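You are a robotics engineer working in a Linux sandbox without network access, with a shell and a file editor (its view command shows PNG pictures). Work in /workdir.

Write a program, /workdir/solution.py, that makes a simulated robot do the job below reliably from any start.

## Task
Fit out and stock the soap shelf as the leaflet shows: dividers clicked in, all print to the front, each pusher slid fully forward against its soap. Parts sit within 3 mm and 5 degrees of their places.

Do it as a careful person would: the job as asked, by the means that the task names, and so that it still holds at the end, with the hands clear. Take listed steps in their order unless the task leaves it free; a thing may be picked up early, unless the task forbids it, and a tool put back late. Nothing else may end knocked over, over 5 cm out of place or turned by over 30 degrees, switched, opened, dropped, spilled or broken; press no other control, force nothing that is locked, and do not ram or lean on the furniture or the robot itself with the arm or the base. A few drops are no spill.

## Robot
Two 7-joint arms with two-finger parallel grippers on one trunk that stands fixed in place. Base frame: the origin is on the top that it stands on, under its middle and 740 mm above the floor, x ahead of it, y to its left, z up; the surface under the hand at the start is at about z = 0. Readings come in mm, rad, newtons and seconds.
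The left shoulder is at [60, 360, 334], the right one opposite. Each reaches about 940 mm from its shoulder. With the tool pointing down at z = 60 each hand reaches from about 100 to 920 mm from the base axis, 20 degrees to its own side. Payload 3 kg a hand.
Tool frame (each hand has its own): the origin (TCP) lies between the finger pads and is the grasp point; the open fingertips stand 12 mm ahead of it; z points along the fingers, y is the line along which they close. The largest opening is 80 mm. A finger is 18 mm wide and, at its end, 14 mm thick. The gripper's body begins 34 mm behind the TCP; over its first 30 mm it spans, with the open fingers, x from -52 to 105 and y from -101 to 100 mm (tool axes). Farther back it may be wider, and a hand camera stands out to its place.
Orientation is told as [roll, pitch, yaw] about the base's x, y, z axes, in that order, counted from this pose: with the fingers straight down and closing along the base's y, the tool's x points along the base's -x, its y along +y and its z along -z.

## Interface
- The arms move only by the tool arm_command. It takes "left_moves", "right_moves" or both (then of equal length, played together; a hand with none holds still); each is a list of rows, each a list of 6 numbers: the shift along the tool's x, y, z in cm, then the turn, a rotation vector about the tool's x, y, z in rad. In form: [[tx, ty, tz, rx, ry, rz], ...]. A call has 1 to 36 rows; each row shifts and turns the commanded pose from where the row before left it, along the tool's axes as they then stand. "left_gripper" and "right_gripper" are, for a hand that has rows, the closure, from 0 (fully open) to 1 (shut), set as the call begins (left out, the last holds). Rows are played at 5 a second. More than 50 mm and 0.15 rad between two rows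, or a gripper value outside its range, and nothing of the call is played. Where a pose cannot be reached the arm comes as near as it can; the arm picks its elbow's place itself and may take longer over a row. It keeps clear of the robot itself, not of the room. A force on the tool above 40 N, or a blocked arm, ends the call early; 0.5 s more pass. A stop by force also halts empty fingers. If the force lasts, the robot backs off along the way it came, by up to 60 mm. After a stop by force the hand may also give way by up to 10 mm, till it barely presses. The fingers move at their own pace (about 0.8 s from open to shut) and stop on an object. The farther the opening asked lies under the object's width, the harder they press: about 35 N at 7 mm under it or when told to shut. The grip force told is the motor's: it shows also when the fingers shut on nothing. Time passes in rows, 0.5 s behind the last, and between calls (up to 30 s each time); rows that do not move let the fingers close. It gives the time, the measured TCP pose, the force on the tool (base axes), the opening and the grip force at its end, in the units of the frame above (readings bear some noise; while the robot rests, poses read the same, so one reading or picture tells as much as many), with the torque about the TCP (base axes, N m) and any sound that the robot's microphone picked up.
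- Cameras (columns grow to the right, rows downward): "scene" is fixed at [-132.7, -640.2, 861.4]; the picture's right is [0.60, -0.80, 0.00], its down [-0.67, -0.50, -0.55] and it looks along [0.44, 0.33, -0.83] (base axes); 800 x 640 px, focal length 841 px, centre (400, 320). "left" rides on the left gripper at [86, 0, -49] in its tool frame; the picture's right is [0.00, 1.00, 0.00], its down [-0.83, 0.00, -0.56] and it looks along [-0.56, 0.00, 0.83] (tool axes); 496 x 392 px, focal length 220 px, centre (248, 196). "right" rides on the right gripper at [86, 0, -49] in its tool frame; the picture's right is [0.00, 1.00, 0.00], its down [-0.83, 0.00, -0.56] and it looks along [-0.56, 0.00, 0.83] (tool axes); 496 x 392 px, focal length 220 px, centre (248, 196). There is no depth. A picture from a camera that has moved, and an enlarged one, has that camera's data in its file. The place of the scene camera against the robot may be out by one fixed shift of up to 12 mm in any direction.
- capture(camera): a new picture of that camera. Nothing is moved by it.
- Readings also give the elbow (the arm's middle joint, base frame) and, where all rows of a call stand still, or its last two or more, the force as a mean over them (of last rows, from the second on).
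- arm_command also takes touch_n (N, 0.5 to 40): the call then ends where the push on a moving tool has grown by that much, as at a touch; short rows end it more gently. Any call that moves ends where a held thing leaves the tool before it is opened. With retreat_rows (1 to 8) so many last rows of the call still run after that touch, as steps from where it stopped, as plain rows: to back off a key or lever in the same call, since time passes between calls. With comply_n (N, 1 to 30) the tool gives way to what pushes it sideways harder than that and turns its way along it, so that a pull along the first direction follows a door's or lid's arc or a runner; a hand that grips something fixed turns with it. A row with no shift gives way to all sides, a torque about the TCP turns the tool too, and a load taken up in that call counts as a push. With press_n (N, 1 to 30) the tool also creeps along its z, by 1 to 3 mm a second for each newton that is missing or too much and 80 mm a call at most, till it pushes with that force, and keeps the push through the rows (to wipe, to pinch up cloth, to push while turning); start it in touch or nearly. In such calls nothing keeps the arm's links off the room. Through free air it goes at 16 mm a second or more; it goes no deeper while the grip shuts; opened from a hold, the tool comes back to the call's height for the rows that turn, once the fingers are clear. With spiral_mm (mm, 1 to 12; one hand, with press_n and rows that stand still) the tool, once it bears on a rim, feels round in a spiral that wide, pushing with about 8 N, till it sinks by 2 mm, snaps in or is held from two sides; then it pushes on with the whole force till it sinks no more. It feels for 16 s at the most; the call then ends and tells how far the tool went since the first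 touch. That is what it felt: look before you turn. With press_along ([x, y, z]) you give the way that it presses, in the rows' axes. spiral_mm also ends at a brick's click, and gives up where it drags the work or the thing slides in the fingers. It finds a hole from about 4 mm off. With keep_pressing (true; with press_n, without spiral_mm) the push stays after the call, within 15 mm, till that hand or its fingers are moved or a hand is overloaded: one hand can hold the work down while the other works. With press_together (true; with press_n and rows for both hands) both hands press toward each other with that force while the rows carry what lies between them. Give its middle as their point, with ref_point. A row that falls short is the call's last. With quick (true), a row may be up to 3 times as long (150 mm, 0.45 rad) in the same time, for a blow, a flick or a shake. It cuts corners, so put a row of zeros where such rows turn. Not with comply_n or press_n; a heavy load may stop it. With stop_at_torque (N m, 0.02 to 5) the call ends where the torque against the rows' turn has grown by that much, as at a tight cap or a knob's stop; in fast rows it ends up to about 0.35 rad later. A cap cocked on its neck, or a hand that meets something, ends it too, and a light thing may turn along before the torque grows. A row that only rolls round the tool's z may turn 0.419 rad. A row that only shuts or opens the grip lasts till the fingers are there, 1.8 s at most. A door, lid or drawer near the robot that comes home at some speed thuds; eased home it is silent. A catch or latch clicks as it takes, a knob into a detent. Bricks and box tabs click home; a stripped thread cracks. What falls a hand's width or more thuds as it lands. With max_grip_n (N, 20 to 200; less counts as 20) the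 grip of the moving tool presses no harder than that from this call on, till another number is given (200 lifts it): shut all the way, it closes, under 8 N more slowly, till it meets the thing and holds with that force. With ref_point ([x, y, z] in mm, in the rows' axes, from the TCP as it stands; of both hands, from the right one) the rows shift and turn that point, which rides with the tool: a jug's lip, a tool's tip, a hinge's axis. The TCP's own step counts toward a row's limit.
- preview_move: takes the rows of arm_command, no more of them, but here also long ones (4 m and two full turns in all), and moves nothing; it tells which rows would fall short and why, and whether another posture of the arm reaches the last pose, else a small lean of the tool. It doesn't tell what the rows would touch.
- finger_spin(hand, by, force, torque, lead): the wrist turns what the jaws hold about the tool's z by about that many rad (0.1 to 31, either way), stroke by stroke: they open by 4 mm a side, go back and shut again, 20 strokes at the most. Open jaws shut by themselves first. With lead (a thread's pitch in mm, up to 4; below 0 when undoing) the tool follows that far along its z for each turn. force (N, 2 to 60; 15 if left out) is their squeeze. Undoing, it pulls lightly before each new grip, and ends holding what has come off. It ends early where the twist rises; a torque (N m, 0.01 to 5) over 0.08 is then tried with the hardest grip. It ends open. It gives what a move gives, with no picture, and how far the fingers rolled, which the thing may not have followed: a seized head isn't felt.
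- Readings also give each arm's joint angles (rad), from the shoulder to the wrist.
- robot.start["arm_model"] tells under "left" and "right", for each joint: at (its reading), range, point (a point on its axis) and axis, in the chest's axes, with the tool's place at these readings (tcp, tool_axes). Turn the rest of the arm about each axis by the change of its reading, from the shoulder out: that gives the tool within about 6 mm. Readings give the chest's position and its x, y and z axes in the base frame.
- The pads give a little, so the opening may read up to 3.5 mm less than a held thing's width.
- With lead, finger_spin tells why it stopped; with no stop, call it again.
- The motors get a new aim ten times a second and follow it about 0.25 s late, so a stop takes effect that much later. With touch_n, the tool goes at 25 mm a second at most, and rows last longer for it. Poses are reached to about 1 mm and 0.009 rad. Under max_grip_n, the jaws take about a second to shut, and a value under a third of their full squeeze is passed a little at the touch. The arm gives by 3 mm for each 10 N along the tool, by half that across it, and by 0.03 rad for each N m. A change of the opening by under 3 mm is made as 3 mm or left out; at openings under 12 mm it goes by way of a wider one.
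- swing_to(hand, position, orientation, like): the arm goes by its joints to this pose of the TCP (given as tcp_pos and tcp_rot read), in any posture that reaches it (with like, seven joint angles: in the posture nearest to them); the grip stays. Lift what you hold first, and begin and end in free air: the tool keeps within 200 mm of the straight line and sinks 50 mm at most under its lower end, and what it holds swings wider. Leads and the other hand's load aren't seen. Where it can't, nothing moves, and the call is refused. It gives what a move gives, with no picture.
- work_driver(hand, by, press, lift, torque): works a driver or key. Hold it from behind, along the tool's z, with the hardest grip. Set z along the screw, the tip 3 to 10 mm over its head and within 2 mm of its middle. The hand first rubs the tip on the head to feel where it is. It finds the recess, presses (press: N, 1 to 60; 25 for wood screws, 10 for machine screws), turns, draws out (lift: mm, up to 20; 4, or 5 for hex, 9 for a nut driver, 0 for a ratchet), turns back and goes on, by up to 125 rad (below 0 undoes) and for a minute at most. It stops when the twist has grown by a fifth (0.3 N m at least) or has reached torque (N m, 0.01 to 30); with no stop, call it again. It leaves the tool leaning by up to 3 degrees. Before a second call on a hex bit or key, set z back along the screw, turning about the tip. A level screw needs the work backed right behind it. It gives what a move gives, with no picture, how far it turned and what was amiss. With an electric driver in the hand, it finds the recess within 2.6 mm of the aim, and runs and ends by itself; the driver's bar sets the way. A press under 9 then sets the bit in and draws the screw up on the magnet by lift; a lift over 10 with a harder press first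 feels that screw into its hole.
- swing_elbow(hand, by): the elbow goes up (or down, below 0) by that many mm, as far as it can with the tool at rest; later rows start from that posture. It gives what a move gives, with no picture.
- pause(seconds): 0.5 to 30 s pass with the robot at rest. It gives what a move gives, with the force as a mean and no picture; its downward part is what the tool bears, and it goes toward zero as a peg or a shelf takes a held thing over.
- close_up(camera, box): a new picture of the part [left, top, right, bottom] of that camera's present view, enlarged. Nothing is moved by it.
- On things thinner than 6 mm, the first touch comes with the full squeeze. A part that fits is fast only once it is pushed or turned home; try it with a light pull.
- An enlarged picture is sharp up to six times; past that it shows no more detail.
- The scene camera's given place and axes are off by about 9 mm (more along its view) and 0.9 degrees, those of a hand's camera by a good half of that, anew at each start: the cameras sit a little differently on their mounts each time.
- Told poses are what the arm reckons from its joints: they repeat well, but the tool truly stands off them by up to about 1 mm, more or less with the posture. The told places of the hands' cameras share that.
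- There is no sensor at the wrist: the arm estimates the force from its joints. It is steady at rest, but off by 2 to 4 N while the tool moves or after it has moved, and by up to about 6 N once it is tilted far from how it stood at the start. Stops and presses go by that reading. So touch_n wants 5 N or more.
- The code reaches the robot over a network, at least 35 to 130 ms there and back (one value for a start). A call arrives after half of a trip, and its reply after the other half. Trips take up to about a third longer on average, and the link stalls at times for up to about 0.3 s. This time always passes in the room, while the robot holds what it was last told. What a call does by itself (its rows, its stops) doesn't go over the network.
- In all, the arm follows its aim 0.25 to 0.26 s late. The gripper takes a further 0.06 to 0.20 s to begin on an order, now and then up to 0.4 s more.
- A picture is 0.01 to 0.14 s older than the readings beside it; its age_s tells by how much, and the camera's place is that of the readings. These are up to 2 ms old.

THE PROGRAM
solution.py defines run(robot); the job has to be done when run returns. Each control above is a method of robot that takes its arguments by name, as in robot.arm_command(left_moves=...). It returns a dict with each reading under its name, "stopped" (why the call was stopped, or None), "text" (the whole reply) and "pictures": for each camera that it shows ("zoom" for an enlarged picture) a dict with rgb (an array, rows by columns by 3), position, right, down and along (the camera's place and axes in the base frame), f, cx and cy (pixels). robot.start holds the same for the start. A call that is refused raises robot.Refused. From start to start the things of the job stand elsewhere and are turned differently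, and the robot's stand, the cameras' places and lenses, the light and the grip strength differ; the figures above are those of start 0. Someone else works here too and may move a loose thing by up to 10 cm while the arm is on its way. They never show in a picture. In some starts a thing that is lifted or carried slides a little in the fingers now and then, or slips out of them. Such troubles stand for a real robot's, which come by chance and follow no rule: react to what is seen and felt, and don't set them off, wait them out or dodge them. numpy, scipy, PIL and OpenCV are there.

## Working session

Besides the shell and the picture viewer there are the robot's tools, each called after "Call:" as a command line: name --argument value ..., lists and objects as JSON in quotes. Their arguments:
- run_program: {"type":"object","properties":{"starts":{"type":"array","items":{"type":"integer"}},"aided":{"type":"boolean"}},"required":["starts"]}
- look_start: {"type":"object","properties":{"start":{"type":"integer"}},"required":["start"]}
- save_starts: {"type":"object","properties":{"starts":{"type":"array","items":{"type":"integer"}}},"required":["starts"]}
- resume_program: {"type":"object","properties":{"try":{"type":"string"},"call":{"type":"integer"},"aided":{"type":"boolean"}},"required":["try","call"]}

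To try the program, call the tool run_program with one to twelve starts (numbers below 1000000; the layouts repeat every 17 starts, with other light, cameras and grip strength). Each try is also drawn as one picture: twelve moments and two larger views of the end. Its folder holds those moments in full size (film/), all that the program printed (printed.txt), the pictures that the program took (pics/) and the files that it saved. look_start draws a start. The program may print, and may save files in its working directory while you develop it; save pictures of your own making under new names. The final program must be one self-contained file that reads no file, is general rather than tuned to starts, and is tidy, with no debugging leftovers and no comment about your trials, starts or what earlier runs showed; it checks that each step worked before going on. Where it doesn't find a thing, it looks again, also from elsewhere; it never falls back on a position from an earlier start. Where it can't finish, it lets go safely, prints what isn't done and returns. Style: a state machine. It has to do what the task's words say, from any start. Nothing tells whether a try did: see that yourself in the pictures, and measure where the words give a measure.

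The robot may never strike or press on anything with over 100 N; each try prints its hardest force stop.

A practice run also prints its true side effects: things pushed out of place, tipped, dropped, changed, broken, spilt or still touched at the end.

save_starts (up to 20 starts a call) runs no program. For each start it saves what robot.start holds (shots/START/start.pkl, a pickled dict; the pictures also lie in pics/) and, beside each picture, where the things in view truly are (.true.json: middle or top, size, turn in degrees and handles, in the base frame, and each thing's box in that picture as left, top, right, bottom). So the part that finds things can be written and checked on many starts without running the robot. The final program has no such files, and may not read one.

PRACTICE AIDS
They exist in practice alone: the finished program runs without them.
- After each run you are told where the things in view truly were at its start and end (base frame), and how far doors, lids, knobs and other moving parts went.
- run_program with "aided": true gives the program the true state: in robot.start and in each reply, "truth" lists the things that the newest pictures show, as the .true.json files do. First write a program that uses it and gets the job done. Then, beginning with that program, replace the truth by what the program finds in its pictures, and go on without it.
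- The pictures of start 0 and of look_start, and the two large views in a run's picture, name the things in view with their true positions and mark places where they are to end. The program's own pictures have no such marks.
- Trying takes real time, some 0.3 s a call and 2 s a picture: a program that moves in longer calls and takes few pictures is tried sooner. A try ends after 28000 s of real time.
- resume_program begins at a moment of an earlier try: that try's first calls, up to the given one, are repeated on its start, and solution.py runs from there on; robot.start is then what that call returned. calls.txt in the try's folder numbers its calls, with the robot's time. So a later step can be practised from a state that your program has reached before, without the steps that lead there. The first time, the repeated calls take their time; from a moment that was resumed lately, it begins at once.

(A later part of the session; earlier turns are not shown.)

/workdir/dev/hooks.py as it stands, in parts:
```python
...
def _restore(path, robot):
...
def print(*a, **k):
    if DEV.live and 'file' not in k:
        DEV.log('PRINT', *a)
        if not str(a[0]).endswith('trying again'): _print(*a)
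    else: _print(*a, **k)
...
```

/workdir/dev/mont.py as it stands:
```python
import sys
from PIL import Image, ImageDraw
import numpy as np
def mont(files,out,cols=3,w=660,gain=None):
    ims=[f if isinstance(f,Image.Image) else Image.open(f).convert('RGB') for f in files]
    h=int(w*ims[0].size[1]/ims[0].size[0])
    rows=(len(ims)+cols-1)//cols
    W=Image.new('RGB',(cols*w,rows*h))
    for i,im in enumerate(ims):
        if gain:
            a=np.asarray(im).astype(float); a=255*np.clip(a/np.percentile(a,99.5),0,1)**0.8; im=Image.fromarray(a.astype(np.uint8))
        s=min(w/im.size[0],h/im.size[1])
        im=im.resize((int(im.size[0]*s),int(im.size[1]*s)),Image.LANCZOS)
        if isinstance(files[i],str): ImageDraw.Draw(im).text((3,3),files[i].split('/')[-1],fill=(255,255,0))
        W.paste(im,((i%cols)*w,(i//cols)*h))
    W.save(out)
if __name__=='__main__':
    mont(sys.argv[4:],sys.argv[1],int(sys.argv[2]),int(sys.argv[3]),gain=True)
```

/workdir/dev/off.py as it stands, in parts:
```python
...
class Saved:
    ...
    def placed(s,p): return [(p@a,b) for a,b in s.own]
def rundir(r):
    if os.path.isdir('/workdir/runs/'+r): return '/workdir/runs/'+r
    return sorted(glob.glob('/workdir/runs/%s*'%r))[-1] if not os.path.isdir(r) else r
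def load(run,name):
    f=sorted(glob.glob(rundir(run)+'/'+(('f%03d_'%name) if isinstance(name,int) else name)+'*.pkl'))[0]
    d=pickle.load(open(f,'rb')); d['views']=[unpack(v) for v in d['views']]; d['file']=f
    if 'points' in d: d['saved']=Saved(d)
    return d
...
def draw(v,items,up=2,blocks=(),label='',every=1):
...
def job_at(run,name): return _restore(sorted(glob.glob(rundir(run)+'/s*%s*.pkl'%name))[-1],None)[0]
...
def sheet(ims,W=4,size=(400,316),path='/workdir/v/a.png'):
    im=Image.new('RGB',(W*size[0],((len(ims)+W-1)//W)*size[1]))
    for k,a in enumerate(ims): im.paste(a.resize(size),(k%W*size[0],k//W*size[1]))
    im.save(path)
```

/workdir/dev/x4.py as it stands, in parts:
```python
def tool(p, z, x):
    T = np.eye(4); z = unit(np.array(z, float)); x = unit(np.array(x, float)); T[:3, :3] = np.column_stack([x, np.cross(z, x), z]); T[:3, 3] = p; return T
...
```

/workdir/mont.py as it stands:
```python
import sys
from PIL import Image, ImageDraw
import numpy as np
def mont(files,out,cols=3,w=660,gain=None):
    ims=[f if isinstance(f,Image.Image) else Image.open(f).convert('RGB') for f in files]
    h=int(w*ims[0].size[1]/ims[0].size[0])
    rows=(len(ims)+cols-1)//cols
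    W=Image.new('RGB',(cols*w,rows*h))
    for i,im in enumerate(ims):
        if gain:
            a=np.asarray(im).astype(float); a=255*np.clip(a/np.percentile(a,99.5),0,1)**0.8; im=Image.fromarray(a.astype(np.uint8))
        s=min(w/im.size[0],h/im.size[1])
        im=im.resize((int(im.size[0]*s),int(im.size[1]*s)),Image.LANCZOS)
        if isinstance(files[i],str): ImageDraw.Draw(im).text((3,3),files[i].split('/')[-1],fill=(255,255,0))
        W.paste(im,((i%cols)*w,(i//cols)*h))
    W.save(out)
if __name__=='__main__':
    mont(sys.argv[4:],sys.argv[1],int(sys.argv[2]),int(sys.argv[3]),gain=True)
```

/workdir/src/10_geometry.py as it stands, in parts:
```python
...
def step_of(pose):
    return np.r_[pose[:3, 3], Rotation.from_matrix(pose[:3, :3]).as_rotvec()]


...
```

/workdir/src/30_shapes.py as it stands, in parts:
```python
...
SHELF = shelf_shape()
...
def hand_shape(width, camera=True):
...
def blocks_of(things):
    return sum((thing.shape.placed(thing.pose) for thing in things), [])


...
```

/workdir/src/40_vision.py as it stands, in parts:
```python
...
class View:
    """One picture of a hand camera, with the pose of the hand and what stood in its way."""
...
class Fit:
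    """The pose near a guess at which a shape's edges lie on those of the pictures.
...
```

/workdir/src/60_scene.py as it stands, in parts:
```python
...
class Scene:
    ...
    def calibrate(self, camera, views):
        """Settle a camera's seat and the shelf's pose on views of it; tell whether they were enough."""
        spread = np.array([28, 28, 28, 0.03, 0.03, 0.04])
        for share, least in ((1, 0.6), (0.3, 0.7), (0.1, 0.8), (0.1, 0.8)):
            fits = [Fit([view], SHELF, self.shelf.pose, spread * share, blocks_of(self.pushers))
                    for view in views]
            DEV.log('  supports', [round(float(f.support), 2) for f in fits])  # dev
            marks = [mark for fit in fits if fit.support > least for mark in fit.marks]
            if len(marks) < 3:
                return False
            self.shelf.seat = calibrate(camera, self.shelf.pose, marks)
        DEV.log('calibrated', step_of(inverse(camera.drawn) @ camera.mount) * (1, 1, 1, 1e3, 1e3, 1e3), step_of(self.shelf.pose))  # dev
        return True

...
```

```bash
cd /workdir; cat src/50_arms.py; cat dev/hooks.py | head -150; ls; ls runs 2>/dev/null | tail -5
```

```text
# -------------------------------------------------------------------------------------- arms

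SAFE_Z = 125.0                     # hands and loads travel with their lowest point above this
SHOULDER_MARGIN = 20.0             # the robot keeps this much more distance from the other shoulder
STILL = [0.0] * 6
RESTS = np.array([[-1.40, -0.60, 0.45, 2.46, 0.30, 1.25, -0.3],     # hand out to the side, with
                  [-0.87, -0.65, 0.00, 2.47, 0.00, 1.30, 0.0],      # the shoulder turned in
                  [-0.30, -0.65, -0.52, 2.47, -0.32, 1.28, 0.3],    # different ways
                  [0.20, -0.72, -0.89, 2.37, -0.56, 1.32, 0.3],
                  [0.50, -0.64, -1.06, 2.23, -0.57, 1.30, 0.3],
                  [0.75, -0.80, -1.16, 2.17, -0.73, 1.42, 0.4]])


def above(tool, height):
    """The pose so far over a tool pose, setting out square to the line along which it closes."""
    return frame(*(height * Z - min(height, 40) * tool[2, 1] * tool[:3, 1])) @ tool


def behind(tool, distance):
    return tool @ frame(z=-distance)


def path_from(tool, length, way=above):
    return [way(tool, part) for part in np.linspace(0, length, int(length / 22) + 2)]


def rows_through(poses):
    return [(step_of(inverse(a) @ b) * (0.1, 0.1, 0.1, 1, 1, 1)).tolist()
            for a, b in zip(poses, poses[1:])]


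class Trouble(Exception):
    """A step did not go as it should."""


class Space:
    """How much room the postures of one arm leave to the things and to the robot itself."""

    def __init__(self, arm, things, on_tool, other_q=None):
        self.chain, self.on_tool = arm.chain, on_tool
        self.solids = Solids([(t.pose, block) for t in things
                              for block in (t.shape.blocks if t.host is None else [t.shape.bounds])])
        self.shunned = blocks_of(t for t in things if t.shape in (SHELF, LEAFLET) and arm.load)
        self.table = Solids([table_under(things, 120)]) if arm.load else None
        other_q = arm.other.q if other_q is None else other_q
        centres, self.other_radii = arm.other.chain.balls(other_q[None], arm.other.balls())
        self.other_centres = centres[0]
        self.other_radii[2] += SHOULDER_MARGIN
        link = np.r_[self.chain.ball_link, np.full(len(on_tool), 7)]
        self.pairs = np.nonzero((link[:, None] >= 4) & (link <= 1))
        self.own_margins = np.interp(link[self.pairs[0]], (4, 7), (6, 25))
        self.swinging = np.arange(len(link)) >= 4
        self.hand, self.other_hand = link == 7, len(self.chain.ball_link)

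    def gaps(self, q, floor=0.0, hand=True):
        """The gaps that each posture leaves. Without hand, it may near the things and the other hand."""
        centres, radii = self.chain.balls(q, self.on_tool)
        judged = self.swinging if hand else self.swinging & ~self.hand
        things = np.minimum(self.solids.distance(centres[:, judged]), centres[:, judged, 2] - floor)
        other = cdist(centres.reshape(-1, 3), self.other_centres) - self.other_radii
        other = other.reshape(len(q), len(radii), -1)
        if not hand:
            other[:, self.hand, self.other_hand - 2:] = np.inf
            other[:, self.other_hand - 2:, self.other_hand:] = np.inf
        a, b = self.pairs
        own = np.linalg.norm(centres[:, a] - centres[:, b], axis=2) - radii[a] - radii[b]
        return np.hstack([things - radii[judged], other.min(2) - radii - 28, own - self.own_margins])

    def lowest(self, q):
        centres, radii = self.chain.balls(q, self.on_tool)
        return (centres[..., 2] - radii).min(1)

    def postures(self, path):
        """Postures at the end of a path of tool poses that rows can follow, and their costs."""
        q = self.chain.solve(path[0])
        cost = np.zeros(len(q))
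        for k, pose in enumerate(path):
            if len(q):
                before = q
                q, arrived = self.chain.follow(q, pose)
                slack, swing = self.chain.slack(q).min(1), abs(q - before).max(1)
                last = k == len(path) - 1
                room = self.gaps(q, hand=last).min(1) if last or k % 3 == 0 else np.full(len(q), 99)
                cost = np.maximum(cost, 3 * ramp(slack, 0.25, 0.03) + 3 * ramp(room, 30, 0)
                                  + 3 * ramp(swing, 0.1, 0.3))
                good = arrived & (slack > 0.03) & (room > 3) & (swing < 0.3)
                q, cost = q[good], cost[good]
        return q, cost + 0.25 * abs(q[:, 4]) + 0.2 * abs(q[:, 2])

    def lift(self, tool, foot, rim):
        """The cost of working at a tool pose, and how far to rise from it before travelling."""
        best = np.inf, None
        for penalty, height in ((0, max(SAFE_Z, rim + 50)), (2, rim + 50), (3.5, rim + 20)):
            if penalty < best[0] and len(self.chain.solve(tool)):
                cost = penalty + self.postures(path_from(tool, height - foot))[1].min(initial=np.inf)
                best = min(best, (cost, height - foot), key=lambda option: option[0])
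        return best

    def lengths(self, starts, goal):
        """How long the swings from some postures to one are. A load is best kept low over open table."""
        lengths = np.linalg.norm(starts - goal, axis=1)
        if self.shunned:
            q = np.linspace(starts, goal, 11)[1:-1].reshape(-1, 7)
            tcp = self.chain.balls(q, np.zeros((1, 4)))[0][:, -1]
            below = tcp * (1, 1, 0)
            over = Solids(self.shunned).distance(below[:, None] + np.outer((0, 80, 160), Z)).min(1) < 25
            awkward = over | (tcp[:, 0] < 150) | (self.table.distance(below) > 1)
            lengths *= 1 + (5 * awkward + 2 * ramp(tcp[:, 2], 230, 450)).reshape(9, -1).mean(0)
        return lengths + 0.1

    def route(self, start, goal, refused):
        """Postures to swing through, by the shortest free way among random stepping stones."""
        ends = np.array([start, goal])
        floor = min(SAFE_Z - 25, self.lowest(ends).min() - 20)
        at_ends = self.gaps(ends, floor) - 2

        def free(q):
            wanted = np.minimum(at_ends, 15) + 40 * abs(q[:, None] - ends).max(2, keepdims=True)
            return (self.gaps(q, floor) > np.minimum(25, wanted.min(1))).all(1)

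        def passable(a, b):
            line = np.linspace(a, b, int(abs(b - a).max() / 0.03) + 2)
            banned = any(abs(line - q).max(1).min() < 0.15 for q in refused)
            return not banned and free(line[::6]).all() and free(line).all()

        def way_out(q):
            for _ in range(6):
                near = q + random.normal(0, 0.06, (80, 7))
                q = near[(self.gaps(near, floor).min(1) - 999 * (self.chain.slack(near).min(1) < 0.08)).argmax()]
                yield q

        random, stones, known = np.random.default_rng(len(refused)), ends, {}
        for spread in (0.15, 0.3, 0.5, 0.8, 1.2, 0.4):
            new = start + (goal - start) * np.clip(random.uniform(-0.2, 1.2, (120, 1)), 0, 1)
            new = new + random.normal(0, spread, new.shape)
            new = new[self.chain.slack(new).min(1) > 0.08]
            stones = np.vstack([stones, new[free(new)][:35],
                                *(q for end in ends[at_ends.min(1) < 25] for q in way_out(end))])
            length = np.array([self.lengths(stones, stone) for stone in stones])
            for edge in (edge for edge, passes in known.items() if not passes):
                length[edge] = length[edge[::-1]] = 0
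            for _ in range(150):
                total, after = dijkstra(length, indices=1, return_predecessors=True)
                if not np.isfinite(total[0]):
                    break
                way = [0]
                while way[-1] != 1:
                    edge = (way[-1], after[way[-1]])
                    if edge not in known:
                        known[edge] = passable(*stones[list(edge)])
                    if not known[edge]:
                        length[edge] = length[edge[::-1]] = 0
                        break
                    way.append(edge[1])
                else:
                    return stones[way]
        return None


class Arm:
    """One arm with its hand and camera: its last readings and its plain moves."""

    def __init__(self, robot, side):
        self.robot, self.side = robot, side
        self.chain, self.camera = Chain(robot.start, side), Camera(robot.start['pictures'][side])
        self.other = self.load = self.grip = None
        self.snapped = False
        self.read(robot.start)
        self.outward = 1 if side == 'left' else -1

    def read(self, reply):
        self.q = np.array(reply[self.side + '_joint angles'], float)
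        self.width = reply[self.side + '_gripper_width']
        self.force = np.array(reply[self.side + '_ft_force'], float)
        roll, pitch, yaw = reply[self.side + '_tcp_rot']
        self.pose = frame(*reply[self.side + '_tcp_pos'], yaw, pitch, roll) @ FINGERS_DOWN

    def heed(self, reply):
        """Take in a reply, and make sure that the hands still hold what they held."""
        stopped = reply['stopped']
        self.snapped |= 'snap' in reply['text']
        DEV.reply(self, reply)  # dev
        if 'left the tool' in reply['text']:
            reply = self.robot.pause(seconds=1.5)
        for arm in (self, self.other):
            arm.read(reply)
        for arm in (self, self.other):
            if arm.has_lost_load():
                raise Trouble(f'the {arm.load.name} has slipped out of the {arm.side} hand')
        return stopped

    def has_lost_load(self):
        return self.load is not None and self.width < max(0.4 * self.grip.width, self.grip.width - 5)

    def balls(self, width=None, shape=None, seat=None):
        """The hand and what it holds as balls in the tool frame: as now, or as planned."""
        if width is None:
            width = self.width
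            shape, seat = (self.load.shape, self.load.seat) if self.load else (None, None)
        if shape is None:
            return hand_balls(width)
        held = shape.balls()
        return np.r_[hand_balls(width), np.c_[apply(seat, held[:, :3]), held[:, 3]]]

    def rest_for(self, pose):
        """The nearest resting posture that leaves the other hand room above a pose."""
        busy = [(*pose[:2, 3], z) for z in (150, 250, 350, 450)]
        centres, radii = self.chain.balls(RESTS, hand_balls(0))
        radii[2] += SHOULDER_MARGIN
        room = (np.linalg.norm(centres[:, :, None] - busy, axis=3).min(2) - radii).min(1)
        return RESTS[(np.minimum(room, 170) - 5 * abs(RESTS - self.q).max(1)).argmax()]

    def command(self, rows, **options):
        return self.heed(self.robot.arm_command(**{self.side + '_moves': rows}, **options))

    def glide(self, target, pace=30.0, **options):
        """Move the tool straight to a pose, by so many mm a row. Tells why it stopped, if so."""
        distance, angle = apart(self.pose, target)
        count = min(34, int(max(distance / pace, angle / 0.1)) + 1)
        rows = rows_through([between(self.pose, target, k / count) for k in range(count + 1)])
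        stopped = self.command(rows + [STILL] * 2, **options)
        DEV.glide(self, target, stopped, options)  # dev
        return stopped

    def move(self, target, pace=30.0):
        """Glide through free air."""
        for _ in range(2):
            if self.glide(target, pace):
                break
            if apart(self.pose, target)[0] < 4:
                return
        raise Trouble(f'the {self.side} hand did not get where it should')

    def ease(self, target):
        """Creep up to a pose, so as to stop neither short of it nor beyond."""
        way = unit(target[:3, 3] - self.pose[:3, 3])
        aim = frame(*-0.4 * way) @ target
        for _ in range(6):
            if self.glide(aim, 0.6, touch_n=7) or (self.pose[:3, 3] - aim[:3, 3]) @ way > -0.1:
                break

    def can_follow(self, path):
        moves = {self.side + '_moves': rows_through([self.pose, *path])}
        text = self.robot.preview_move(**moves)['text']
        if 'every row is in reach' not in text: DEV.log('   preview', text[:200])  # dev
        return 'every row is in reach' in text

    def jaws(self, width, force=200):
        closure = float(np.clip(1 - width / 80, 0, 1))
        self.command([STILL] * 7, max_grip_n=force, **{self.side + '_gripper': closure})

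    def swing(self, q, pose):
        angles = np.array(angles_of(pose @ FINGERS_DOWN))
        stopped = self.heed(self.robot.swing_to(hand=self.side, position=pose[:3, 3].tolist(),
                                                orientation=angles.tolist(), like=q.tolist()))
        DEV.swing(self, q, pose, stopped)  # dev
        if stopped:
            raise Trouble(f'the {self.side} arm was stopped on its way')

    def astray(self, q):
        """Whether some link is far from where that posture has it."""
        here, there = self.chain.balls(np.array([self.q, q]), hand_balls(0))[0][:, 4:]
        return np.linalg.norm(here - there, axis=1).max() > 45

    def travel(self, things, goal, pose):
        """Swing to a posture, round the things, in hops short enough to keep to the route."""
        space, refused = Space(self, things, self.balls()), []
        for _ in range(6):
            way = space.route(self.q, goal, refused)
            if way is None:
                return False
            hops = [q for a, b in zip(way, way[1:])
                    for q in np.linspace(a, b, int(abs(b - a).max() / 0.9) + 2)[1:]]
            for q in hops:
                halfway = (self.q + q) / 2
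                try:
                    self.swing(q, pose if q is hops[-1] else self.chain.tool_pose(q))
                except self.robot.Refused as why:
                    DEV.refused(self, space, why, q)  # dev
                    refused.append(halfway)
                    break
                if self.astray(q):
                    break
            else:
                return True
        return False

    def look(self, points=None, box=None):
        """A picture of the hand's camera: whole, or enlarged to some points or a box."""
        if points is not None:
            box = self.camera.window(self.pose, points)
        if box is None or box[2] - box[0] > 0.9 * self.camera.size[0]:
            picture = self.robot.capture(camera=self.side)['pictures'][self.side]
        else:
            picture = self.robot.close_up(camera=self.side, box=box)['pictures']['zoom']
        in_the_way = hand_shape(self.width, camera=False).placed(self.pose) + self.other.blocks()
        return View(picture, self.camera, self.pose[:3, 3], in_the_way)

    def blocks(self):
        centres, radii = self.chain.balls(self.q[None], np.zeros((0, 4)))
        links = [(frame(*c), 0.85 * r * np.tile((-1, 1), 3)) for c, r in zip(centres[0], radii)]
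        return links + hand_shape(self.width).placed(self.pose)

    def look_widely(self):
        """The whole view, as four enlarged pictures that overlap a little."""
        width, height = self.camera.size
        w, h = int(0.53 * width), int(0.53 * height)
        return [self.look(box=[int(x), int(y), int(x + w), int(y + h)])
                for x in (0, width - w) for y in (0, height - h)]


import pickle as _pk, time as _time, os as _os
from PIL import Image as _Image, ImageDraw as _Draw
np.set_printoptions(precision=2, suppress=True, linewidth=200)
class _Dev:
    n = 0; t = 0.0; truth = None; live = False; calls = 0; opts = {}; quiet = False
    def start(s, robot):
        s.live = True; s.t0 = _time.time(); s.robot = robot
        s.truth = robot.start.get('truth')
        _pk.dump(robot.start, open('start.pkl', 'wb'))
    def log(s, *a):
        if not s.live:
            if not s.quiet: print(*a)
            return
        with open('log.txt', 'a') as f: print(*a, file=f)
    def reply(s, arm, r):
        s.t = r['time_s']; s.calls += 1
        keep = [l for l in r['text'].split('\n') if not l.startswith(('left_', 'right_', 'time_s', 'chest', 'left joints', 'right joints')) and l.strip()]
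        s.text = ' | '.join(keep)
    def glide(s, arm, target, stopped, options):
        e = arm.pose[:3, 3] - target[:3, 3]; r = Rotation.from_matrix(arm.pose[:3, :3] @ target[:3, :3].T).as_rotvec() * 1e3
        s.log('    glide', arm.side[0], target[:3, 3].round(1), 'err', e.round(1), r.round(), 'F', arm.force.round(), 'w', arm.width, options or '', s.text.replace('the force on the tool changed by as much as was asked', 'TOUCH').split('; the commanded')[0][:200])
    def swing(s, arm, q, pose, stopped):
        dq = abs(arm.q - q).max()
        if dq > 0.05 or stopped or len(s.text) > 150: s.log('    swing', arm.side[0], pose[:3, 3].round(), q, 'dq %.2f' % dq, stopped or '', s.text[:250])
    def refused(s, arm, space, why, q):
        c, r = arm.chain.balls(q[None], space.on_tool); d = cdist(c[0], space.other_centres) - space.other_radii - r[:, None]
        s.log('refused', str(why)[:24], arm.side[0], arm.q, q, 'other', arm.other.q, 'room %.0f' % space.gaps(q[None]).min(), 'gap %.0f' % d.min(), [int(k) for k in np.unravel_index(d.argmin(), d.shape)])
    def verdict(s, job):
        try: s.robot.capture(camera='scene')
        except Exception: pass
        r = s.robot.capture(camera='scene'); T = r.get('truth')
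        if not T: return
        _pk.dump(T, open('end_truth.pkl', 'wb')); out = []; shelf = job.scene.shelf.pose
        for step in job.steps:
            for pl in step:
                if pl.shape is PUSHER: continue
                kind = {DIVIDER: 'divider', STOP: 'front stop', SIGN: 'sign', BOX: '%s soap box' % pl.flavour, TICKET: '%s soap ticket' % pl.flavour}[pl.shape]
                seat = pl.seat.copy()
                if pl.shape is BOX: seat[0, 3] = -56 if 'first' in pl.name else -24
                want = apply(shelf @ seat, pl.shape.middle); c = [t for t in T if kind in t['name'] and 'centre' in t]
                t = min(c, key=lambda t: np.linalg.norm(t['centre'] - want)) if c else None
                if t is None or np.linalg.norm(t['centre'] - want) > 25: out.append(pl.name + ' ?'); continue
                d = t['centre'] - want; yaw = (t['yaw'] + 90 - np.degrees(yaw_of(shelf)) + 180) % 360 - 180
                if pl.shape in (DIVIDER, STOP): yaw = (yaw + 90) % 180 - 90
                if np.linalg.norm(d) > 2.4 or t['tilt'] > 3 or abs(yaw) > 3: out.append('%s %s tilt %s yaw %.0f' % (pl.name, d.round(1), t['tilt'], yaw))
        s.log('VERDICT', out)
    def state(s, job, state):
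        s.now = state.__name__
        s.log('== %s  call %d t=%.0f real=%.0f' % (state.__name__, s.count, s.t, _time.time() - getattr(s, 't0', 0)))
        if s.live and state.__name__ not in ('survey', 'calibrate', 'take_stock'): _snapshot(job, state)
    def found(s, thing, pose):
        if pose is not None and thing.shape in (DIVIDER, STOP, SIGN, BOX, TICKET) and thing.seat is not None: s.held(thing)
        s.log('  found', thing.name, None if pose is None else (pose[:3, 3].round(1), round(float(np.degrees(yaw_of(pose))), 1)))
    def pack(s, v):
        return dict(rgb=v.rgb, tool=v.tool, f=v.f, centre=v.centre, hands=v.hands, mount=v.camera.mount, table=v.camera.table)
    def fit(s, name, fit, save=True):
        s.n += 1
        s.log('   fit %03d' % s.n, name, 'sup %.2f n %d' % (fit.support, fit.visible), 'd', fit.change[:3], (fit.change[3:] * 1e3).round(1))
        if s.live and save:
            shape = [k for k, v in globals().items() if v is fit.shape]
            _pk.dump(dict(views=[s.pack(v) for v in fit.views], shape=shape[0] if shape else None, guess=fit.guess, pose=fit.pose, spread=fit.spread, blocks=fit.blocks, pivot=fit.pivot,
                          points=fit.shape.points, ways=fit.shape.ways, own=fit.shape.placed(np.eye(4))), open('f%03d_%s.pkl' % (s.n, name.replace(' ', '_')), 'wb'))
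    def true_of(s, part):
        kind = {DIVIDER: 'divider', STOP: 'front stop', SIGN: 'sign', BOX: '%s soap box' % part.flavour, TICKET: '%s soap ticket' % part.flavour}[part.shape]
        c = [t for t in s.truth or [] if kind in t['name'] and 'centre' in t]
        return min(c, key=lambda t: np.linalg.norm(t['centre'] - part.middle())) if c else None
    def held(s, part):
        t = s.true_of(part)
        if t:
            d = (t['centre'] - part.middle()) @ part.pose[:3, :3]
            s.log('   TRUE', part.name, 'd', d.round(1), 'tilt', t['tilt'], 'believed %.1f' % np.degrees(np.arccos(min(1, part.pose[2, 2]))), 'OFF' if np.linalg.norm(d) > 2.5 else '')
    def offset(s, job): return np.eye(4)
    def look(s, name, job, arm, part, pose):
        if s.opts.get('looks'):
            s.fit(name, Fit([arm.look(apply(pose, part.shape.corners))], part.shape, pose, (2, 2, 1, .02, .02, .02), job.scene.near(pose, part), pivot=(inverse(pose) @ arm.pose)[:3, 3]))
    def views(s, name, views):
        if s.live: _pk.dump(dict(views=[s.pack(v) for v in views]), open('v_%s.pkl' % name, 'wb'))
    def scene(s, job):
        s.views('survey', job.views)
        if s.live: _pk.dump([(t.name, t.pose) for t in job.scene.things()], open('scene.pkl', 'wb'))
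DEV = _Dev()

class _Counting:
    def __init__(s, robot): s._r = robot; s.start = robot.start; s.Refused = robot.Refused
    def __getattr__(s, name):
        f = getattr(s._r, name)
        def call(*a, **k):
            DEV.count += 1
            r = f(*a, **k)
            if 'truth' in r and r['truth']: DEV.truth = r['truth']
            return r
        return call
DEV.count = 0
def _named():
    return {id(v): k for k, v in globals().items() if isinstance(v, (type, Shape)) and not k.startswith('_') and getattr(v, '__module__', '').split('.')[0] not in ('scipy', 'builtins')}
def _snapshot(job, state):
    names = _named()
    class P(_pk.Pickler):
        def persistent_id(s, o):
            if isinstance(o, _Counting): return 'ROBOT'
            if isinstance(o, View): return 'NONE'
            return names.get(id(o))
    with open('s%04d_%s.pkl' % (DEV.count, state.__name__), 'wb') as f: P(f).dump((job, state.__name__, DEV.count, DEV.n))
def _restore(path, robot):
    class U(_pk.Unpickler):
        def persistent_load(s, k): return robot if k == 'ROBOT' else None if k == 'NONE' else globals()[k]
    job, name, DEV.count, DEV.n = U(open(path, 'rb')).load()
    if not hasattr(job, 'dislodged'):
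        import os
        job.dislodged = []
        st = _pk.load(open(os.path.dirname(path) + '/start.pkl', 'rb'))
        for a in job.arms: a.chain = Chain(st, a.side)
        for k, v in dict(leaning={}, leans=collections.defaultdict(list), inspections=0, setbacks=0).items():
            if not hasattr(job, k): setattr(job, k, v)
    return job, name
def run(robot):
    DEV.start(robot); robot = _Counting(robot)
    if 'resume' in DEV.opts:
        job, name = _restore(DEV.opts['resume'], robot)
        for k, v in DEV.opts.get('set', {}).items(): setattr(job, k, v)
        if 'script' in DEV.opts: return DEV.opts['script'](job)
        job.run(getattr(job, DEV.opts.get('state', name)))
    else:
        job = Job(robot)
        if 'script' in DEV.opts:
            state = job.survey
            while state != job.next_step: state = state()
            return DEV.opts['script'](job)
        job.run(job.survey)
    DEV.verdict(job)

_print = print
def print(*a, **k):
    if DEV.live and 'file' not in k:
        DEV.log('PRINT', *a)
        if not str(a[0]).endswith('trying again'): _print(*a)
    else: _print(*a, **k)
_swing = Arm.swing
def _swing_drop(self, q, pose):
    o = DEV.opts.get('drop'); part = self.load
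    if o and part is not None and DEV.live and getattr(DEV, 'now', '') in ('carry', 'hand_over'):
        if not hasattr(DEV, 'rng'): DEV.rng = np.random.default_rng(int(abs(DEV.robot.start['pictures']['scene']['position'][0]) * 10) + o.get('seed', 0)); DEV.dropped = set()
        kind = {DIVIDER: 'divider', STOP: 'stop', SIGN: 'sign', BOX: 'box', TICKET: 'ticket'}[part.shape]
        if kind not in DEV.dropped and DEV.rng.random() < o.get(kind, 0) * min(1, abs(q - self.q).max() / 0.9):
            DEV.dropped.add(kind); mid = self.q + (q - self.q) * DEV.rng.uniform(0.1, 0.9)
            _swing(self, mid, self.chain.tool_pose(mid))
            DEV.log('INJECTED DROP', part.name, self.pose[:3, 3].round())
            self.jaws(self.grip.width + 8); self.jaws(0)
build.py
c1.py
c2.py
c3.py
c4.py
dev
e1.py
e2.py
e3.py
k1.py
k2.py
kin.py
lib0.py
m1.py
m2.py
met.py
mont.py
pics
runs
shots
solution.py
src
start0
v
054_start327
054_start329
054_start335
054_start344
054_start346
```

```bash
cd /workdir/runs; for d in 052_* 054_*; do echo -n "$d "; grep -a '^calibrated' $d/log.txt | tr '\n' ' ' | sed 's/calibrated//g'; echo; done; ls 054_start325 | head -30; grep -a -n 'supports\|^calibrated\|== calibrate\|== take_stock' 054_start325/log.txt
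```

```text
052_start300  [ 4.83 -0.1   2.45 -5.15 -4.37  1.02] [349.79 -50.74  -0.08   0.     0.     0.01]  [ -4.53  -3.56 -13.24   4.27  -1.86  -1.51] [349.74 -49.79  -0.03   0.     0.     0.  ] 
052_start301  [ 2.88  4.82  7.23  5.08  2.27 -5.83] [ 350.44 -149.57   -0.17    0.      0.      0.01]  [ 5.99 -0.21 -7.26  5.63  7.64 -3.34] [ 350.   -150.22   -0.19    0.      0.      0.01] 
052_start302  [  0.02   2.65 -13.08  -0.45  -0.71   3.02] [350.57  50.03  -0.13   0.     0.    -0.01]  [-2.15 -2.21  0.55  7.29  6.54  0.2 ] [350.    50.59  -0.18   0.     0.    -0.  ] 
052_start303  [-2.86 -4.73 -6.44 -7.1   4.07  3.23] [348.46  50.79   0.11   0.     0.     0.01]  [-1.52 -3.65 -4.03 -2.49 -4.96  1.55] [349.88  50.58  -0.15   0.     0.     0.  ] 
052_start304  [ 2.95  2.35 -8.47 -2.7  -1.36  1.5 ] [350.11  -0.43  -0.08   0.     0.    -0.  ]  [ 0.81  2.32 -1.32 -5.2   2.29  4.9 ] [349.81  -0.19  -0.08   0.     0.    -0.  ] 
052_start305  [ 1.76 -0.23  1.99  4.35  5.49 -2.  ] [350.1  149.98  -0.19   0.     0.     0.  ]  [ 3.44  4.09  0.59  0.4  -6.14  0.49] [350.45 150.75  -0.17   0.     0.    -0.  ] 
052_start306  [-1.6  -5.83 14.23 11.57 -7.62 -4.39] [ 350.59 -150.05   -0.17    0.      0.     -0.  ]  [ 1.45  1.33 -3.3   9.58  7.35 -2.68] [ 350.22 -149.73   -0.13    0.      0.      0.  ] 
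052_start307  [ -1.75   4.04 -10.14   8.17   2.23   0.47] [350.23 -49.59  -0.23   0.     0.     0.  ]  [-1.95 -2.13  3.57  2.35 10.15  8.07] [350.54 -49.32  -0.19   0.     0.    -0.  ] 
052_start308  [-1.48  1.49 -0.72  2.86  6.13 -3.96] [ 350.22 -149.64   -0.13    0.      0.     -0.  ]  [-5.78  3.44 -4.32  9.9  -4.88  0.21] [ 350.3  -150.43   -0.13    0.      0.      0.  ] 
052_start309  [-4.9  -4.21 -5.1   2.77 -2.94 -1.04] [ 350.25 -150.16   -0.04    0.      0.     -0.01]  [-0.49  1.42  3.98  6.42  0.29  3.39] [ 350.32 -149.64   -0.21    0.      0.      0.  ] 
052_start310  [ 7.71 -2.04 -4.29  5.89  5.01  3.45] [ 299.85 -199.61   -0.11    0.      0.      0.  ]  [-0.68  4.37 -6.31  5.69  2.11 -0.49] [ 299.07 -199.33   -0.26    0.      0.     -0.  ] 
052_start312  [-0.46  0.25 -0.84 11.47  9.36 -2.52] [ 299.71 -199.75   -0.11    0.      0.      0.  ]  [-0.19  3.66  3.89  4.91  0.14  9.89] [ 299.7  -199.38   -0.53    0.      0.     -0.  ] 
054_start311  [-1.06 -0.36 -4.    7.94 -4.93  2.79] [350.65 150.68  -0.29   0.     0.    -0.01]  [ 1.72  1.8   4.43 11.86 -1.69  4.58] [350.16 150.4   -0.21   0.     0.    -0.  ] 
054_start313  [-0.93 -4.22 -9.29  0.28 -0.16  1.33] [ 349.77 -150.08   -0.1     0.      0.     -0.  ]  [ -2.46  -4.64 -13.61  -8.1    8.95  -6.79] [ 350.15 -150.27   -0.04    0.      0.      0.  ] 
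054_start314  [-2.52  4.8  -0.71 13.73  9.89 -4.48] [350.66 -49.97  -0.2    0.     0.     0.  ]  [-2.89  3.28  3.99 -6.05 -5.55  0.73] [350.52 -49.78  -0.13   0.     0.    -0.  ] 
054_start315  [-3.48  7.   -4.77  0.18 10.18  2.92] [350.01 150.03  -0.08   0.     0.    -0.  ]  [-3.06  4.91 -7.03  3.2  -4.24 -1.14] [350.26 150.49  -0.09   0.     0.     0.  ] 
054_start316  [ -4.2   -0.43 -11.02   2.27   2.2    0.9 ] [350.43  49.77  -0.2    0.     0.     0.01]  [ 1.97  2.89 -1.4   9.52 -4.2  -2.04] [350.01  50.36  -0.38   0.     0.     0.01] 
054_start323  [-1.08  0.5   4.66 -1.74  3.98 -4.9 ] [ 350.26 -149.84   -0.13    0.      0.     -0.01]  [ 2.81  2.9   4.57  5.4  -1.71 -3.68] [ 350.2  -149.74   -0.2     0.      0.     -0.01] 
054_start325  [ 0.34  9.84 -6.5  17.24 -7.15 20.18] [ 351.79 -151.05   -0.5     0.      0.     -0.02]  [ 1.57  1.5  -0.58  9.1   6.88 -2.24] [ 351.55 -150.89   -0.28    0.      0.      0.  ] 
054_start327  [-5.71 -1.55  0.26  2.57 -2.43  1.53] [ 299.51 -199.93   -0.11    0.      0.      0.  ]  [ 1.26  0.89 -6.65 -4.01  2.54  4.72] [ 299.97 -200.71   -0.11    0.      0.     -0.  ] 
054_start329  [-2.48  5.99 -5.75 -5.88 -3.01  2.58] [ 299.67 -199.85   -0.16    0.      0.     -0.  ]  [-1.06  4.59  3.67  3.81 -1.27  7.31] [ 299.53 -200.06   -0.18    0.      0.     -0.01] 
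054_start335  [-0.42  6.23  6.62 11.98 -8.3  -3.41] [ 350.57 -149.73   -0.22    0.      0.     -0.  ]  [-1.78  1.04 -4.34 -4.47  7.27 -8.83] [ 350.13 -149.61   -0.1     0.      0.      0.  ] 
054_start344  [-4.39  0.33  8.7   8.   -0.45  0.2 ] [ 300.3  -200.04   -0.15    0.      0.     -0.01]  [-2.2   4.   -1.13  3.98 -6.19  0.86] [ 299.87 -198.89   -0.13    0.      0.     -0.  ] 
054_start346  [-1.46 -1.06  3.29 -0.99  3.63  2.38] [ 299.89 -199.62   -0.1     0.      0.      0.  ]  [ 4.68  0.82 -7.66  1.58 12.65  5.56] [ 300.16 -199.78   -0.18    0.      0.     -0.  ] 
calls.txt
end_truth.pkl
f001_rack.pkl
f002_resting_divider.pkl
f003_held_divider.pkl
f004_shelf.pkl
f005_held_divider.pkl
f006_shelf.pkl
f007_held_divider.pkl
f008_rack.pkl
f009_resting_divider.pkl
f010_held_divider.pkl
f011_shelf.pkl
f012_held_divider.pkl
f013_shelf.pkl
f014_held_divider.pkl
f015_wide_divider.pkl
f016_held_divider.pkl
f017_held_divider.pkl
f018_held_divider.pkl
f019_held_divider.pkl
f020_wide_divider.pkl
f021_held_divider.pkl
f022_wide_divider.pkl
f023_held_divider.pkl
f024_held_divider.pkl
f025_held_divider.pkl
f026_wide_divider.pkl
f027_held_divider.pkl
f028_held_divider.pkl
14:== calibrate  call 33 t=33 real=22
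16:  supports [0.97, 0.98, 0.99, 0.97, 0.99, 0.98]
17:  supports [0.98, 0.98, 0.99, 0.97, 0.99, 0.99]
18:  supports [0.99, 0.91, 0.92, 0.96, 0.99, 0.89]
19:  supports [0.99, 0.91, 0.92, 0.96, 0.99, 0.88]
20:calibrated [ 0.34  9.84 -6.5  17.24 -7.15 20.18] [ 351.79 -151.05   -0.5     0.      0.     -0.02]
24:  supports [0.98, 0.95, 0.99, 0.95, 0.99, 0.98]
25:  supports [0.98, 0.98, 0.99, 0.95, 0.99, 0.98]
26:  supports [0.99, 0.99, 0.99, 0.96, 0.99, 0.98]
27:  supports [0.99, 0.99, 0.99, 0.96, 0.99, 0.98]
28:calibrated [ 1.57  1.5  -0.58  9.1   6.88 -2.24] [ 351.55 -150.89   -0.28    0.      0.      0.  ]
29:== take_stock  call 86 t=117 real=77
```

```bash
cd /workdir/runs/054_start325; sed -n 1,45p log.txt | cut -c1-220; ls pics | head -40; python3 - <<'E'
import pickle
s=pickle.load(open('start.pkl','rb'))
for t in s['truth']:
    if 'shelf' in t['name'] or 'rack' in t['name']: print(t)
T=pickle.load(open('end_truth.pkl','rb'))
for t in T:
    if 'shelf' in t['name'] or 'rack' in t['name']: print(t)
E
```

```text
== survey  call 0 t=0 real=0
    glide l [627.3 -52.7 400. ] err [-0.7 -0.1  0.2] [0. 0. 2.] F [2. 0. 1.] w 79.9  
    glide r [ 322.2 -448.3  400. ] err [-0.3  0.2  0.1] [0. 0. 0.] F [ 0.  1. -0.] w 79.9  
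    swing l [662. 261. 574.] [ 0.55  0.04 -0.33  1.49 -0.2   1.37  0.54] dq 0.06  
    swing l [539. 589. 614.] [ 0.53 -0.42 -0.75  1.76 -0.35  1.3   0.44] dq 0.05  
    swing l [459. 252. 466.] [ 1.09 -0.08 -0.87  1.76  0.12  2.04  0.25] dq 0.08  
    swing l [507. 420. 416.] [ 1.26 -0.38 -1.24  1.91 -0.21  1.72  0.45] dq 0.07  
    swing l [427. 668. 371.] [ 0.75 -0.8  -1.16  2.17 -0.73  1.42  0.4 ] dq 0.06  
    swing r [ 430. -100.  480.] [-0.69  0.02  1.18  1.66  0.27  2.    0.54] dq 0.58  
   shelf 0.91 0.98 722
  found shelf (array([ 351.7, -148.8,    0. ]), 0.5)
   candidates [(0.55, 0.7, array([ 504., -208.])), (0.45, 0.48, array([ 499., -170.])), (0.44, 0.53, array([ 510., -278.]))]
  found leaflet (array([ 504.5, -208.3,    8.4]), 4.9)
== calibrate  call 33 t=33 real=22
    swing l [ 338. -149.  213.] [ 1.09  0.24 -0.02  2.08  0.01  0.82  1.07] dq 0.06  
  supports [0.97, 0.98, 0.99, 0.97, 0.99, 0.98]
  supports [0.98, 0.98, 0.99, 0.97, 0.99, 0.99]
  supports [0.99, 0.91, 0.92, 0.96, 0.99, 0.89]
  supports [0.99, 0.91, 0.92, 0.96, 0.99, 0.88]
calibrated [ 0.34  9.84 -6.5  17.24 -7.15 20.18] [ 351.79 -151.05   -0.5     0.      0.     -0.02]
    swing r [ 337. -148.  213.] [-0.31 -0.74  1.05  2.79  0.8   0.96 -1.43] dq 0.06  
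    swing r [ 336. -149.  214.] [-0.31 -0.75  1.05  2.79  0.81  0.96 -2.09] dq 0.06  
    swing r [ 336. -149.  213.] [-0.36 -0.81  1.1   2.79  0.87  1.01 -2.78] dq 0.07  
  supports [0.98, 0.95, 0.99, 0.95, 0.99, 0.98]
  supports [0.98, 0.98, 0.99, 0.95, 0.99, 0.98]
  supports [0.99, 0.99, 0.99, 0.96, 0.99, 0.98]
  supports [0.99, 0.99, 0.99, 0.96, 0.99, 0.98]
calibrated [ 1.57  1.5  -0.58  9.1   6.88 -2.24] [ 351.55 -150.89   -0.28    0.      0.      0.  ]
== take_stock  call 86 t=117 real=77
   candidates [(0.54, 0.7, array([ 503., -207.])), (0.45, 0.51, array([ 497., -165.])), (0.43, 0.55, array([ 507., -285.]))]
  found leaflet (array([ 502.9, -207. ,   10.5]), 6.0)
   candidates [(0.42, 0.63, array([437., 103.])), (0.4, 0.63, array([437., 103.])), (0.4, 0.63, array([436., 101.]))]
  found stand (array([436.7, 102.7,  -0. ]), -11.7)
   candidates [(0.6, 0.8, array([ 307., -364.])), (0.59, 0.8, array([ 307., -364.])), (0.56, 0.6, array([ 293., -363.]))]
  found rack (array([ 306.8, -364.3,    0. ]), -4.0)
   candidates [(0.35, 0.73, array([ 325., -535.])), (0.26, 0.59, array([ 324., -531.])), (0.25, 0.59, array([ 325., -541.]))]
  found holder (array([ 324.9, -535.5,   -0. ]), 6.7)
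   candidates [(0.68, 0.77, array([271., 154.])), (0.53, 0.7, array([90., 59.]))]
  found rose soap (array([271.2, 153.9,   0. ]), 51.1)
   orient rose soap [0.28 0.79] [1]
   candidates [(0.57, 0.79, array([550.,  89.])), (0.54, 0.66, array([159., 182.]))]
  found lemon soap (array([550.2,  88.7,   0. ]), 66.5)
   orient lemon soap [0.59 0.19] [0]
   candidates [(0.62, 0.75, array([405., 345.])), (0.51, 0.71, array([101., -68.]))]
  found ocean soap (array([404.8, 344.6,   0. ]), 41.6)
000_left.json
000_left.png
000_right.json
000_right.png
000_scene.json
000_scene.png
010_zoom.json
010_zoom.png
011_zoom.json
011_zoom.png
012_zoom.json
012_zoom.png
013_zoom.json
013_zoom.png
017_zoom.json
017_zoom.png
018_zoom.json
018_zoom.png
019_zoom.json
019_zoom.png
020_zoom.json
020_zoom.png
021_left.json
021_left.png
026_zoom.json
026_zoom.png
027_zoom.json
027_zoom.png
028_zoom.json
028_zoom.png
029_zoom.json
029_zoom.png
033_zoom.json
033_zoom.png
034_zoom.json
034_zoom.png
035_zoom.json
035_zoom.png
036_zoom.json
036_zoom.png
```

```bash
cd /workdir/dev; cat off.py; sed -n 30,90p ../runs/054_start325/calls.txt | cut -c1-150; cat ../runs/054_start325/pics/036_zoom.json; ls ../runs/054_start325/pics | grep json | sed -n 12,40p
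```

```text
import pickle,time,json,glob,os,sys
for _f in sorted(glob.glob('/workdir/src/*.py'))+['/workdir/dev/hooks.py']: exec(compile(open(_f).read(),_f,'exec'))
from PIL import Image, ImageDraw
from mont import mont
LAY=json.load(open('/workdir/v/layouts.json'))
def unpack(d):
    c=Camera.__new__(Camera); c.mount=d['mount']; c.table=d['table']; c.drawn=frame(86.0, 0.0, -49.0, pitch=-0.5975) @ frame(yaw=np.pi / 2)
    v=View.__new__(View); v.camera=c; v.rgb=d['rgb']; v.hands=d['hands']; v.tool=d['tool']; v.f=d['f']; v.centre=d['centre']; v.size=np.array(v.rgb.shape[1::-1]); v.cache={}
    return v
class Saved:
    def __init__(s,d): s.points,s.ways,s.own=d['points'],d['ways'],d['own']
    def placed(s,p): return [(p@a,b) for a,b in s.own]
def rundir(r):
    if os.path.isdir('/workdir/runs/'+r): return '/workdir/runs/'+r
    return sorted(glob.glob('/workdir/runs/%s*'%r))[-1] if not os.path.isdir(r) else r
def load(run,name):
    f=sorted(glob.glob(rundir(run)+'/'+(('f%03d_'%name) if isinstance(name,int) else name)+'*.pkl'))[0]
    d=pickle.load(open(f,'rb')); d['views']=[unpack(v) for v in d['views']]; d['file']=f
    if 'points' in d: d['saved']=Saved(d)
    return d
def gray(a,s=1): return Image.fromarray(np.uint8(np.clip(a*255*s,0,255))).convert('RGB')
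def draw(v,items,up=2,blocks=(),label='',every=1):
    a=v.rgb.astype(float); a=255*np.clip(a/np.percentile(a,99.5),0,1)**0.7
    im=Image.fromarray(a.astype(np.uint8)).resize((a.shape[1]*up,a.shape[0]*up),Image.BICUBIC); d=ImageDraw.Draw(im)
    B=list(blocks)+[x for s,p in items for x in s.placed(p)]
    for k,(s,p) in enumerate(items):
        px,ok=v.sees(apply(p,s.points[::every]),B)
        for u in (px[ok]+.5)*up-.5: d.rectangle([u[0]-.6,u[1]-.6,u[0]+.6,u[1]+.6],fill=[(255,0,0),(0,255,255),(255,0,255)][k%3])
    d.text((4,4),label,fill=(255,255,0))
    return im
import __main__
class Refused(Exception): pass
__main__.Refused=Refused
def job_at(run,name): return _restore(sorted(glob.glob(rundir(run)+'/s*%s*.pkl'%name))[-1],None)[0]
def views_of(run,job,lo=1,hi=9999):
    out=[]
    for f in sorted(glob.glob(rundir(run)+'/pics/*_zoom.json')):
        n=int(os.path.basename(f).split('_')[0])
        if not lo<=n<=hi: continue
        p=json.load(open(f)); p['rgb']=np.array(Image.open(f[:-4]+'png').convert('RGB'))
        cam=job.arms[0 if p['position'][1]>0 else 1].camera
        v=View(p,cam,np.zeros(3),[]); v.tool[:3,3]=np.array(p['position'])-v.tool[:3,:3]@cam.drawn[:3,3]
        v.hands=hand_shape(80,camera=False).placed(v.tool); v.n=n; out.append(v)
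    return out
def sheet(ims,W=4,size=(400,316),path='/workdir/v/a.png'):
    im=Image.new('RGB',(W*size[0],((len(ims)+W-1)//W)*size[1]))
    for k,a in enumerate(ims): im.paste(a.resize(size),(k%W*size[0],k//W*size[1]))
    im.save(path)
30 30.6 s close_up
31 30.7 s close_up
32 30.9 s capture
33 33.0 s swing_to
34 38.5 s swing_to
35 40.9 s swing_to
36 41.0 s close_up
37 43.8 s swing_to
38 45.7 s swing_to
39 47.7 s swing_to
40 49.7 s swing_to
41 51.2 s swing_to
42 52.7 s swing_to
43 52.8 s close_up
44 54.5 s swing_to
45 56.0 s swing_to
46 56.1 s close_up
47 58.0 s swing_to
48 59.8 s swing_to
49 61.7 s swing_to
50 63.5 s swing_to
51 63.6 s close_up
52 65.3 s swing_to
53 66.9 s swing_to
54 67.0 s close_up
55 68.8 s swing_to
56 70.5 s swing_to
57 70.6 s close_up
58 72.6 s swing_to
59 75.2 s swing_to
60 77.0 s swing_to
61 81.3 s swing_to
62 82.9 s swing_to
63 83.0 s close_up
64 84.8 s swing_to
65 86.7 s swing_to
66 86.8 s close_up
67 88.5 s swing_to
68 90.4 s swing_to
69 90.5 s close_up
70 92.3 s swing_to
71 94.2 s swing_to
72 96.1 s swing_to
73 98.0 s swing_to
74 98.1 s close_up
75 99.7 s swing_to
76 101.3 s swing_to
77 101.5 s close_up
78 103.3 s swing_to
79 105.1 s swing_to
80 106.9 s swing_to
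81 108.8 s swing_to
82 110.6 s swing_to
83 110.7 s close_up
84 113.1 s swing_to
85 115.2 s swing_to
86 117.4 s swing_to
87 137.9 s swing_to
88 139.6 s swing_to
89 142.9 s arm_command
90 145.6 s swing_to
{"position": [386.1, -100.7, 569.7], "right": [-0.0016, 1.0, -0.0001], "down": [1.0, 0.0016, 0.0025], "along": [0.0025, -0.0001, -1.0], "f": 416.3, "cx": 26.5, "cy": 20.9, "age_s": 0.025}021_left.json
026_zoom.json
027_zoom.json
028_zoom.json
029_zoom.json
033_zoom.json
034_zoom.json
035_zoom.json
036_zoom.json
037_right.json
042_zoom.json
051_zoom.json
055_zoom.json
061_zoom.json
065_zoom.json
068_zoom.json
076_zoom.json
080_zoom.json
083_zoom.json
090_zoom.json
093_zoom.json
1007_zoom.json
1018_zoom.json
101_zoom.json
1020_zoom.json
1026_zoom.json
1034_zoom.json
1035_zoom.json
1037_left.json
```

```bash
cd /workdir/dev; cat > t110.py <<'E'
from off import *
run='054_start325'
job=job_at(run,'0137_') if False else _restore(sorted(glob.glob(rundir(run)+'/s0*.pkl'))[0],None)[0]
def load_views(nums,cam):
    out=[]
    for n in nums:
        f=rundir(run)+'/pics/%03d_zoom.json'%n
        p=json.load(open(f)); p['rgb']=np.array(Image.open(f[:-4]+'png').convert('RGB'))
        v=View(p,cam,np.zeros(3),[]); v.tool[:3,3]=np.array(p['position'])-v.tool[:3,:3]@cam.drawn[:3,3]
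        v.hands=hand_shape(80,camera=False).placed(v.tool); out.append(v)
    return out
cam=job.arms[0].camera
L=load_views([42,51,55,61,65,68],cam)
R=load_views([76,80,83,90,93,101],job.arms[1].camera)
sc=job.scene
print(step_of(sc.shelf.pose))
for name,V in (('L',L),('R',R)):
  for v in V:
    f=Fit([v],SHELF,sc.shelf.pose,(10,10,10,.03,.03,.05),blocks_of(sc.pushers))
    print(name,round(f.support,2),f.visible,f.change[:3],f.change[3:]*1e3, v.tool[:3,3])
cam.mount=cam.drawn.copy()
for v in L:
    f=Fit([v],SHELF,sc.shelf.pose,(20,20,20,.03,.03,.05),blocks_of(sc.pushers))
    print('L0',round(f.support,2),f.visible,f.change[:3],f.change[3:]*1e3)
sheet([draw(v,[(SHELF,sc.shelf.pose)],1) for v in L],3,(500,395))
E
python3 t110.py
```

```text
Traceback (most recent call last):
  File "/workdir/dev/t110.py", line 3, in <module>
    job=job_at(run,'0137_') if False else _restore(sorted(glob.glob(rundir(run)+'/s0*.pkl'))[0],None)[0]
                                          ^^^^^^^^
NameError: name '_restore' is not defined
```

```bash
cd /workdir/dev; sed -i '2a import off; _restore=off._restore' t110.py; python3 t110.py
```

```text
[ 351.55 -150.89   -0.28    0.      0.      0.  ]
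L 0.98 849 [ 1.16  0.01 -0.04] [ -3.2    6.81 -27.25] [ 339.57 -148.2   213.1 ]
L 0.98 906 [ 1.95 -1.34  0.87] [-18.97 -13.87 -26.04] [ 338.   -147.46  212.68]
L 0.99 973 [ 1.73 -0.89  0.28] [ -2.06 -24.82 -27.6 ] [ 336.72 -148.85  212.86]
L 0.96 1018 [ 1.78  1.   -0.87] [ -4.48   1.23 -20.51] [ 429.01 -148.36  324.24]
L 0.98 931 [ 1.78  0.   -0.  ] [ 15.24  -7.43 -27.14] [ 337.86 -149.74  212.52]
L 0.98 989 [2.4  0.   0.18] [ 11.05 -24.93 -27.45] [ 337.75 -149.63  212.65]
R 0.98 851 [-0.18 -0.64  1.53] [1.53 4.5  0.47] [ 337.2  -149.29  214.1 ]
R 0.97 903 [-0.2  -0.92  1.26] [-8.93 -4.07  0.82] [ 336.6  -149.17  213.56]
R 0.99 977 [-0.02 -0.56  1.34] [-3.32 -9.54  0.09] [ 335.93 -149.32  214.05]
R 0.95 1016 [-0.38 -0.7   0.59] [ 4.99 -0.13 -1.22] [ 427.83 -149.65  325.3 ]
R 0.97 911 [-0.28 -0.85  1.22] [ 6.9  -8.3   0.34] [ 336.72 -150.79  213.47]
R 0.98 980 [-0.46  0.35  1.1 ] [  4.38 -12.39   0.11] [ 335.72 -150.05  213.71]
L0 0.98 850 [ 1.47  0.21 -9.28] [ -8.66 -10.16  -6.65]
L0 0.98 899 [ 2.14 -0.86 -8.55] [ -2.21 -20.57  -5.42]
L0 0.99 972 [ 1.62 -0.39 -9.41] [  8.89 -10.84  -7.02]
L0 0.97 1016 [ 0.29  1.73 -9.34] [ -0.63 -15.36   0.54]
L0 0.99 913 [ 1.77  0.1  -9.53] [-2.16 -3.14 -6.48]
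L0 0.98 983 [ 2.24  0.33 -9.52] [10.37 -7.24 -6.82]
```

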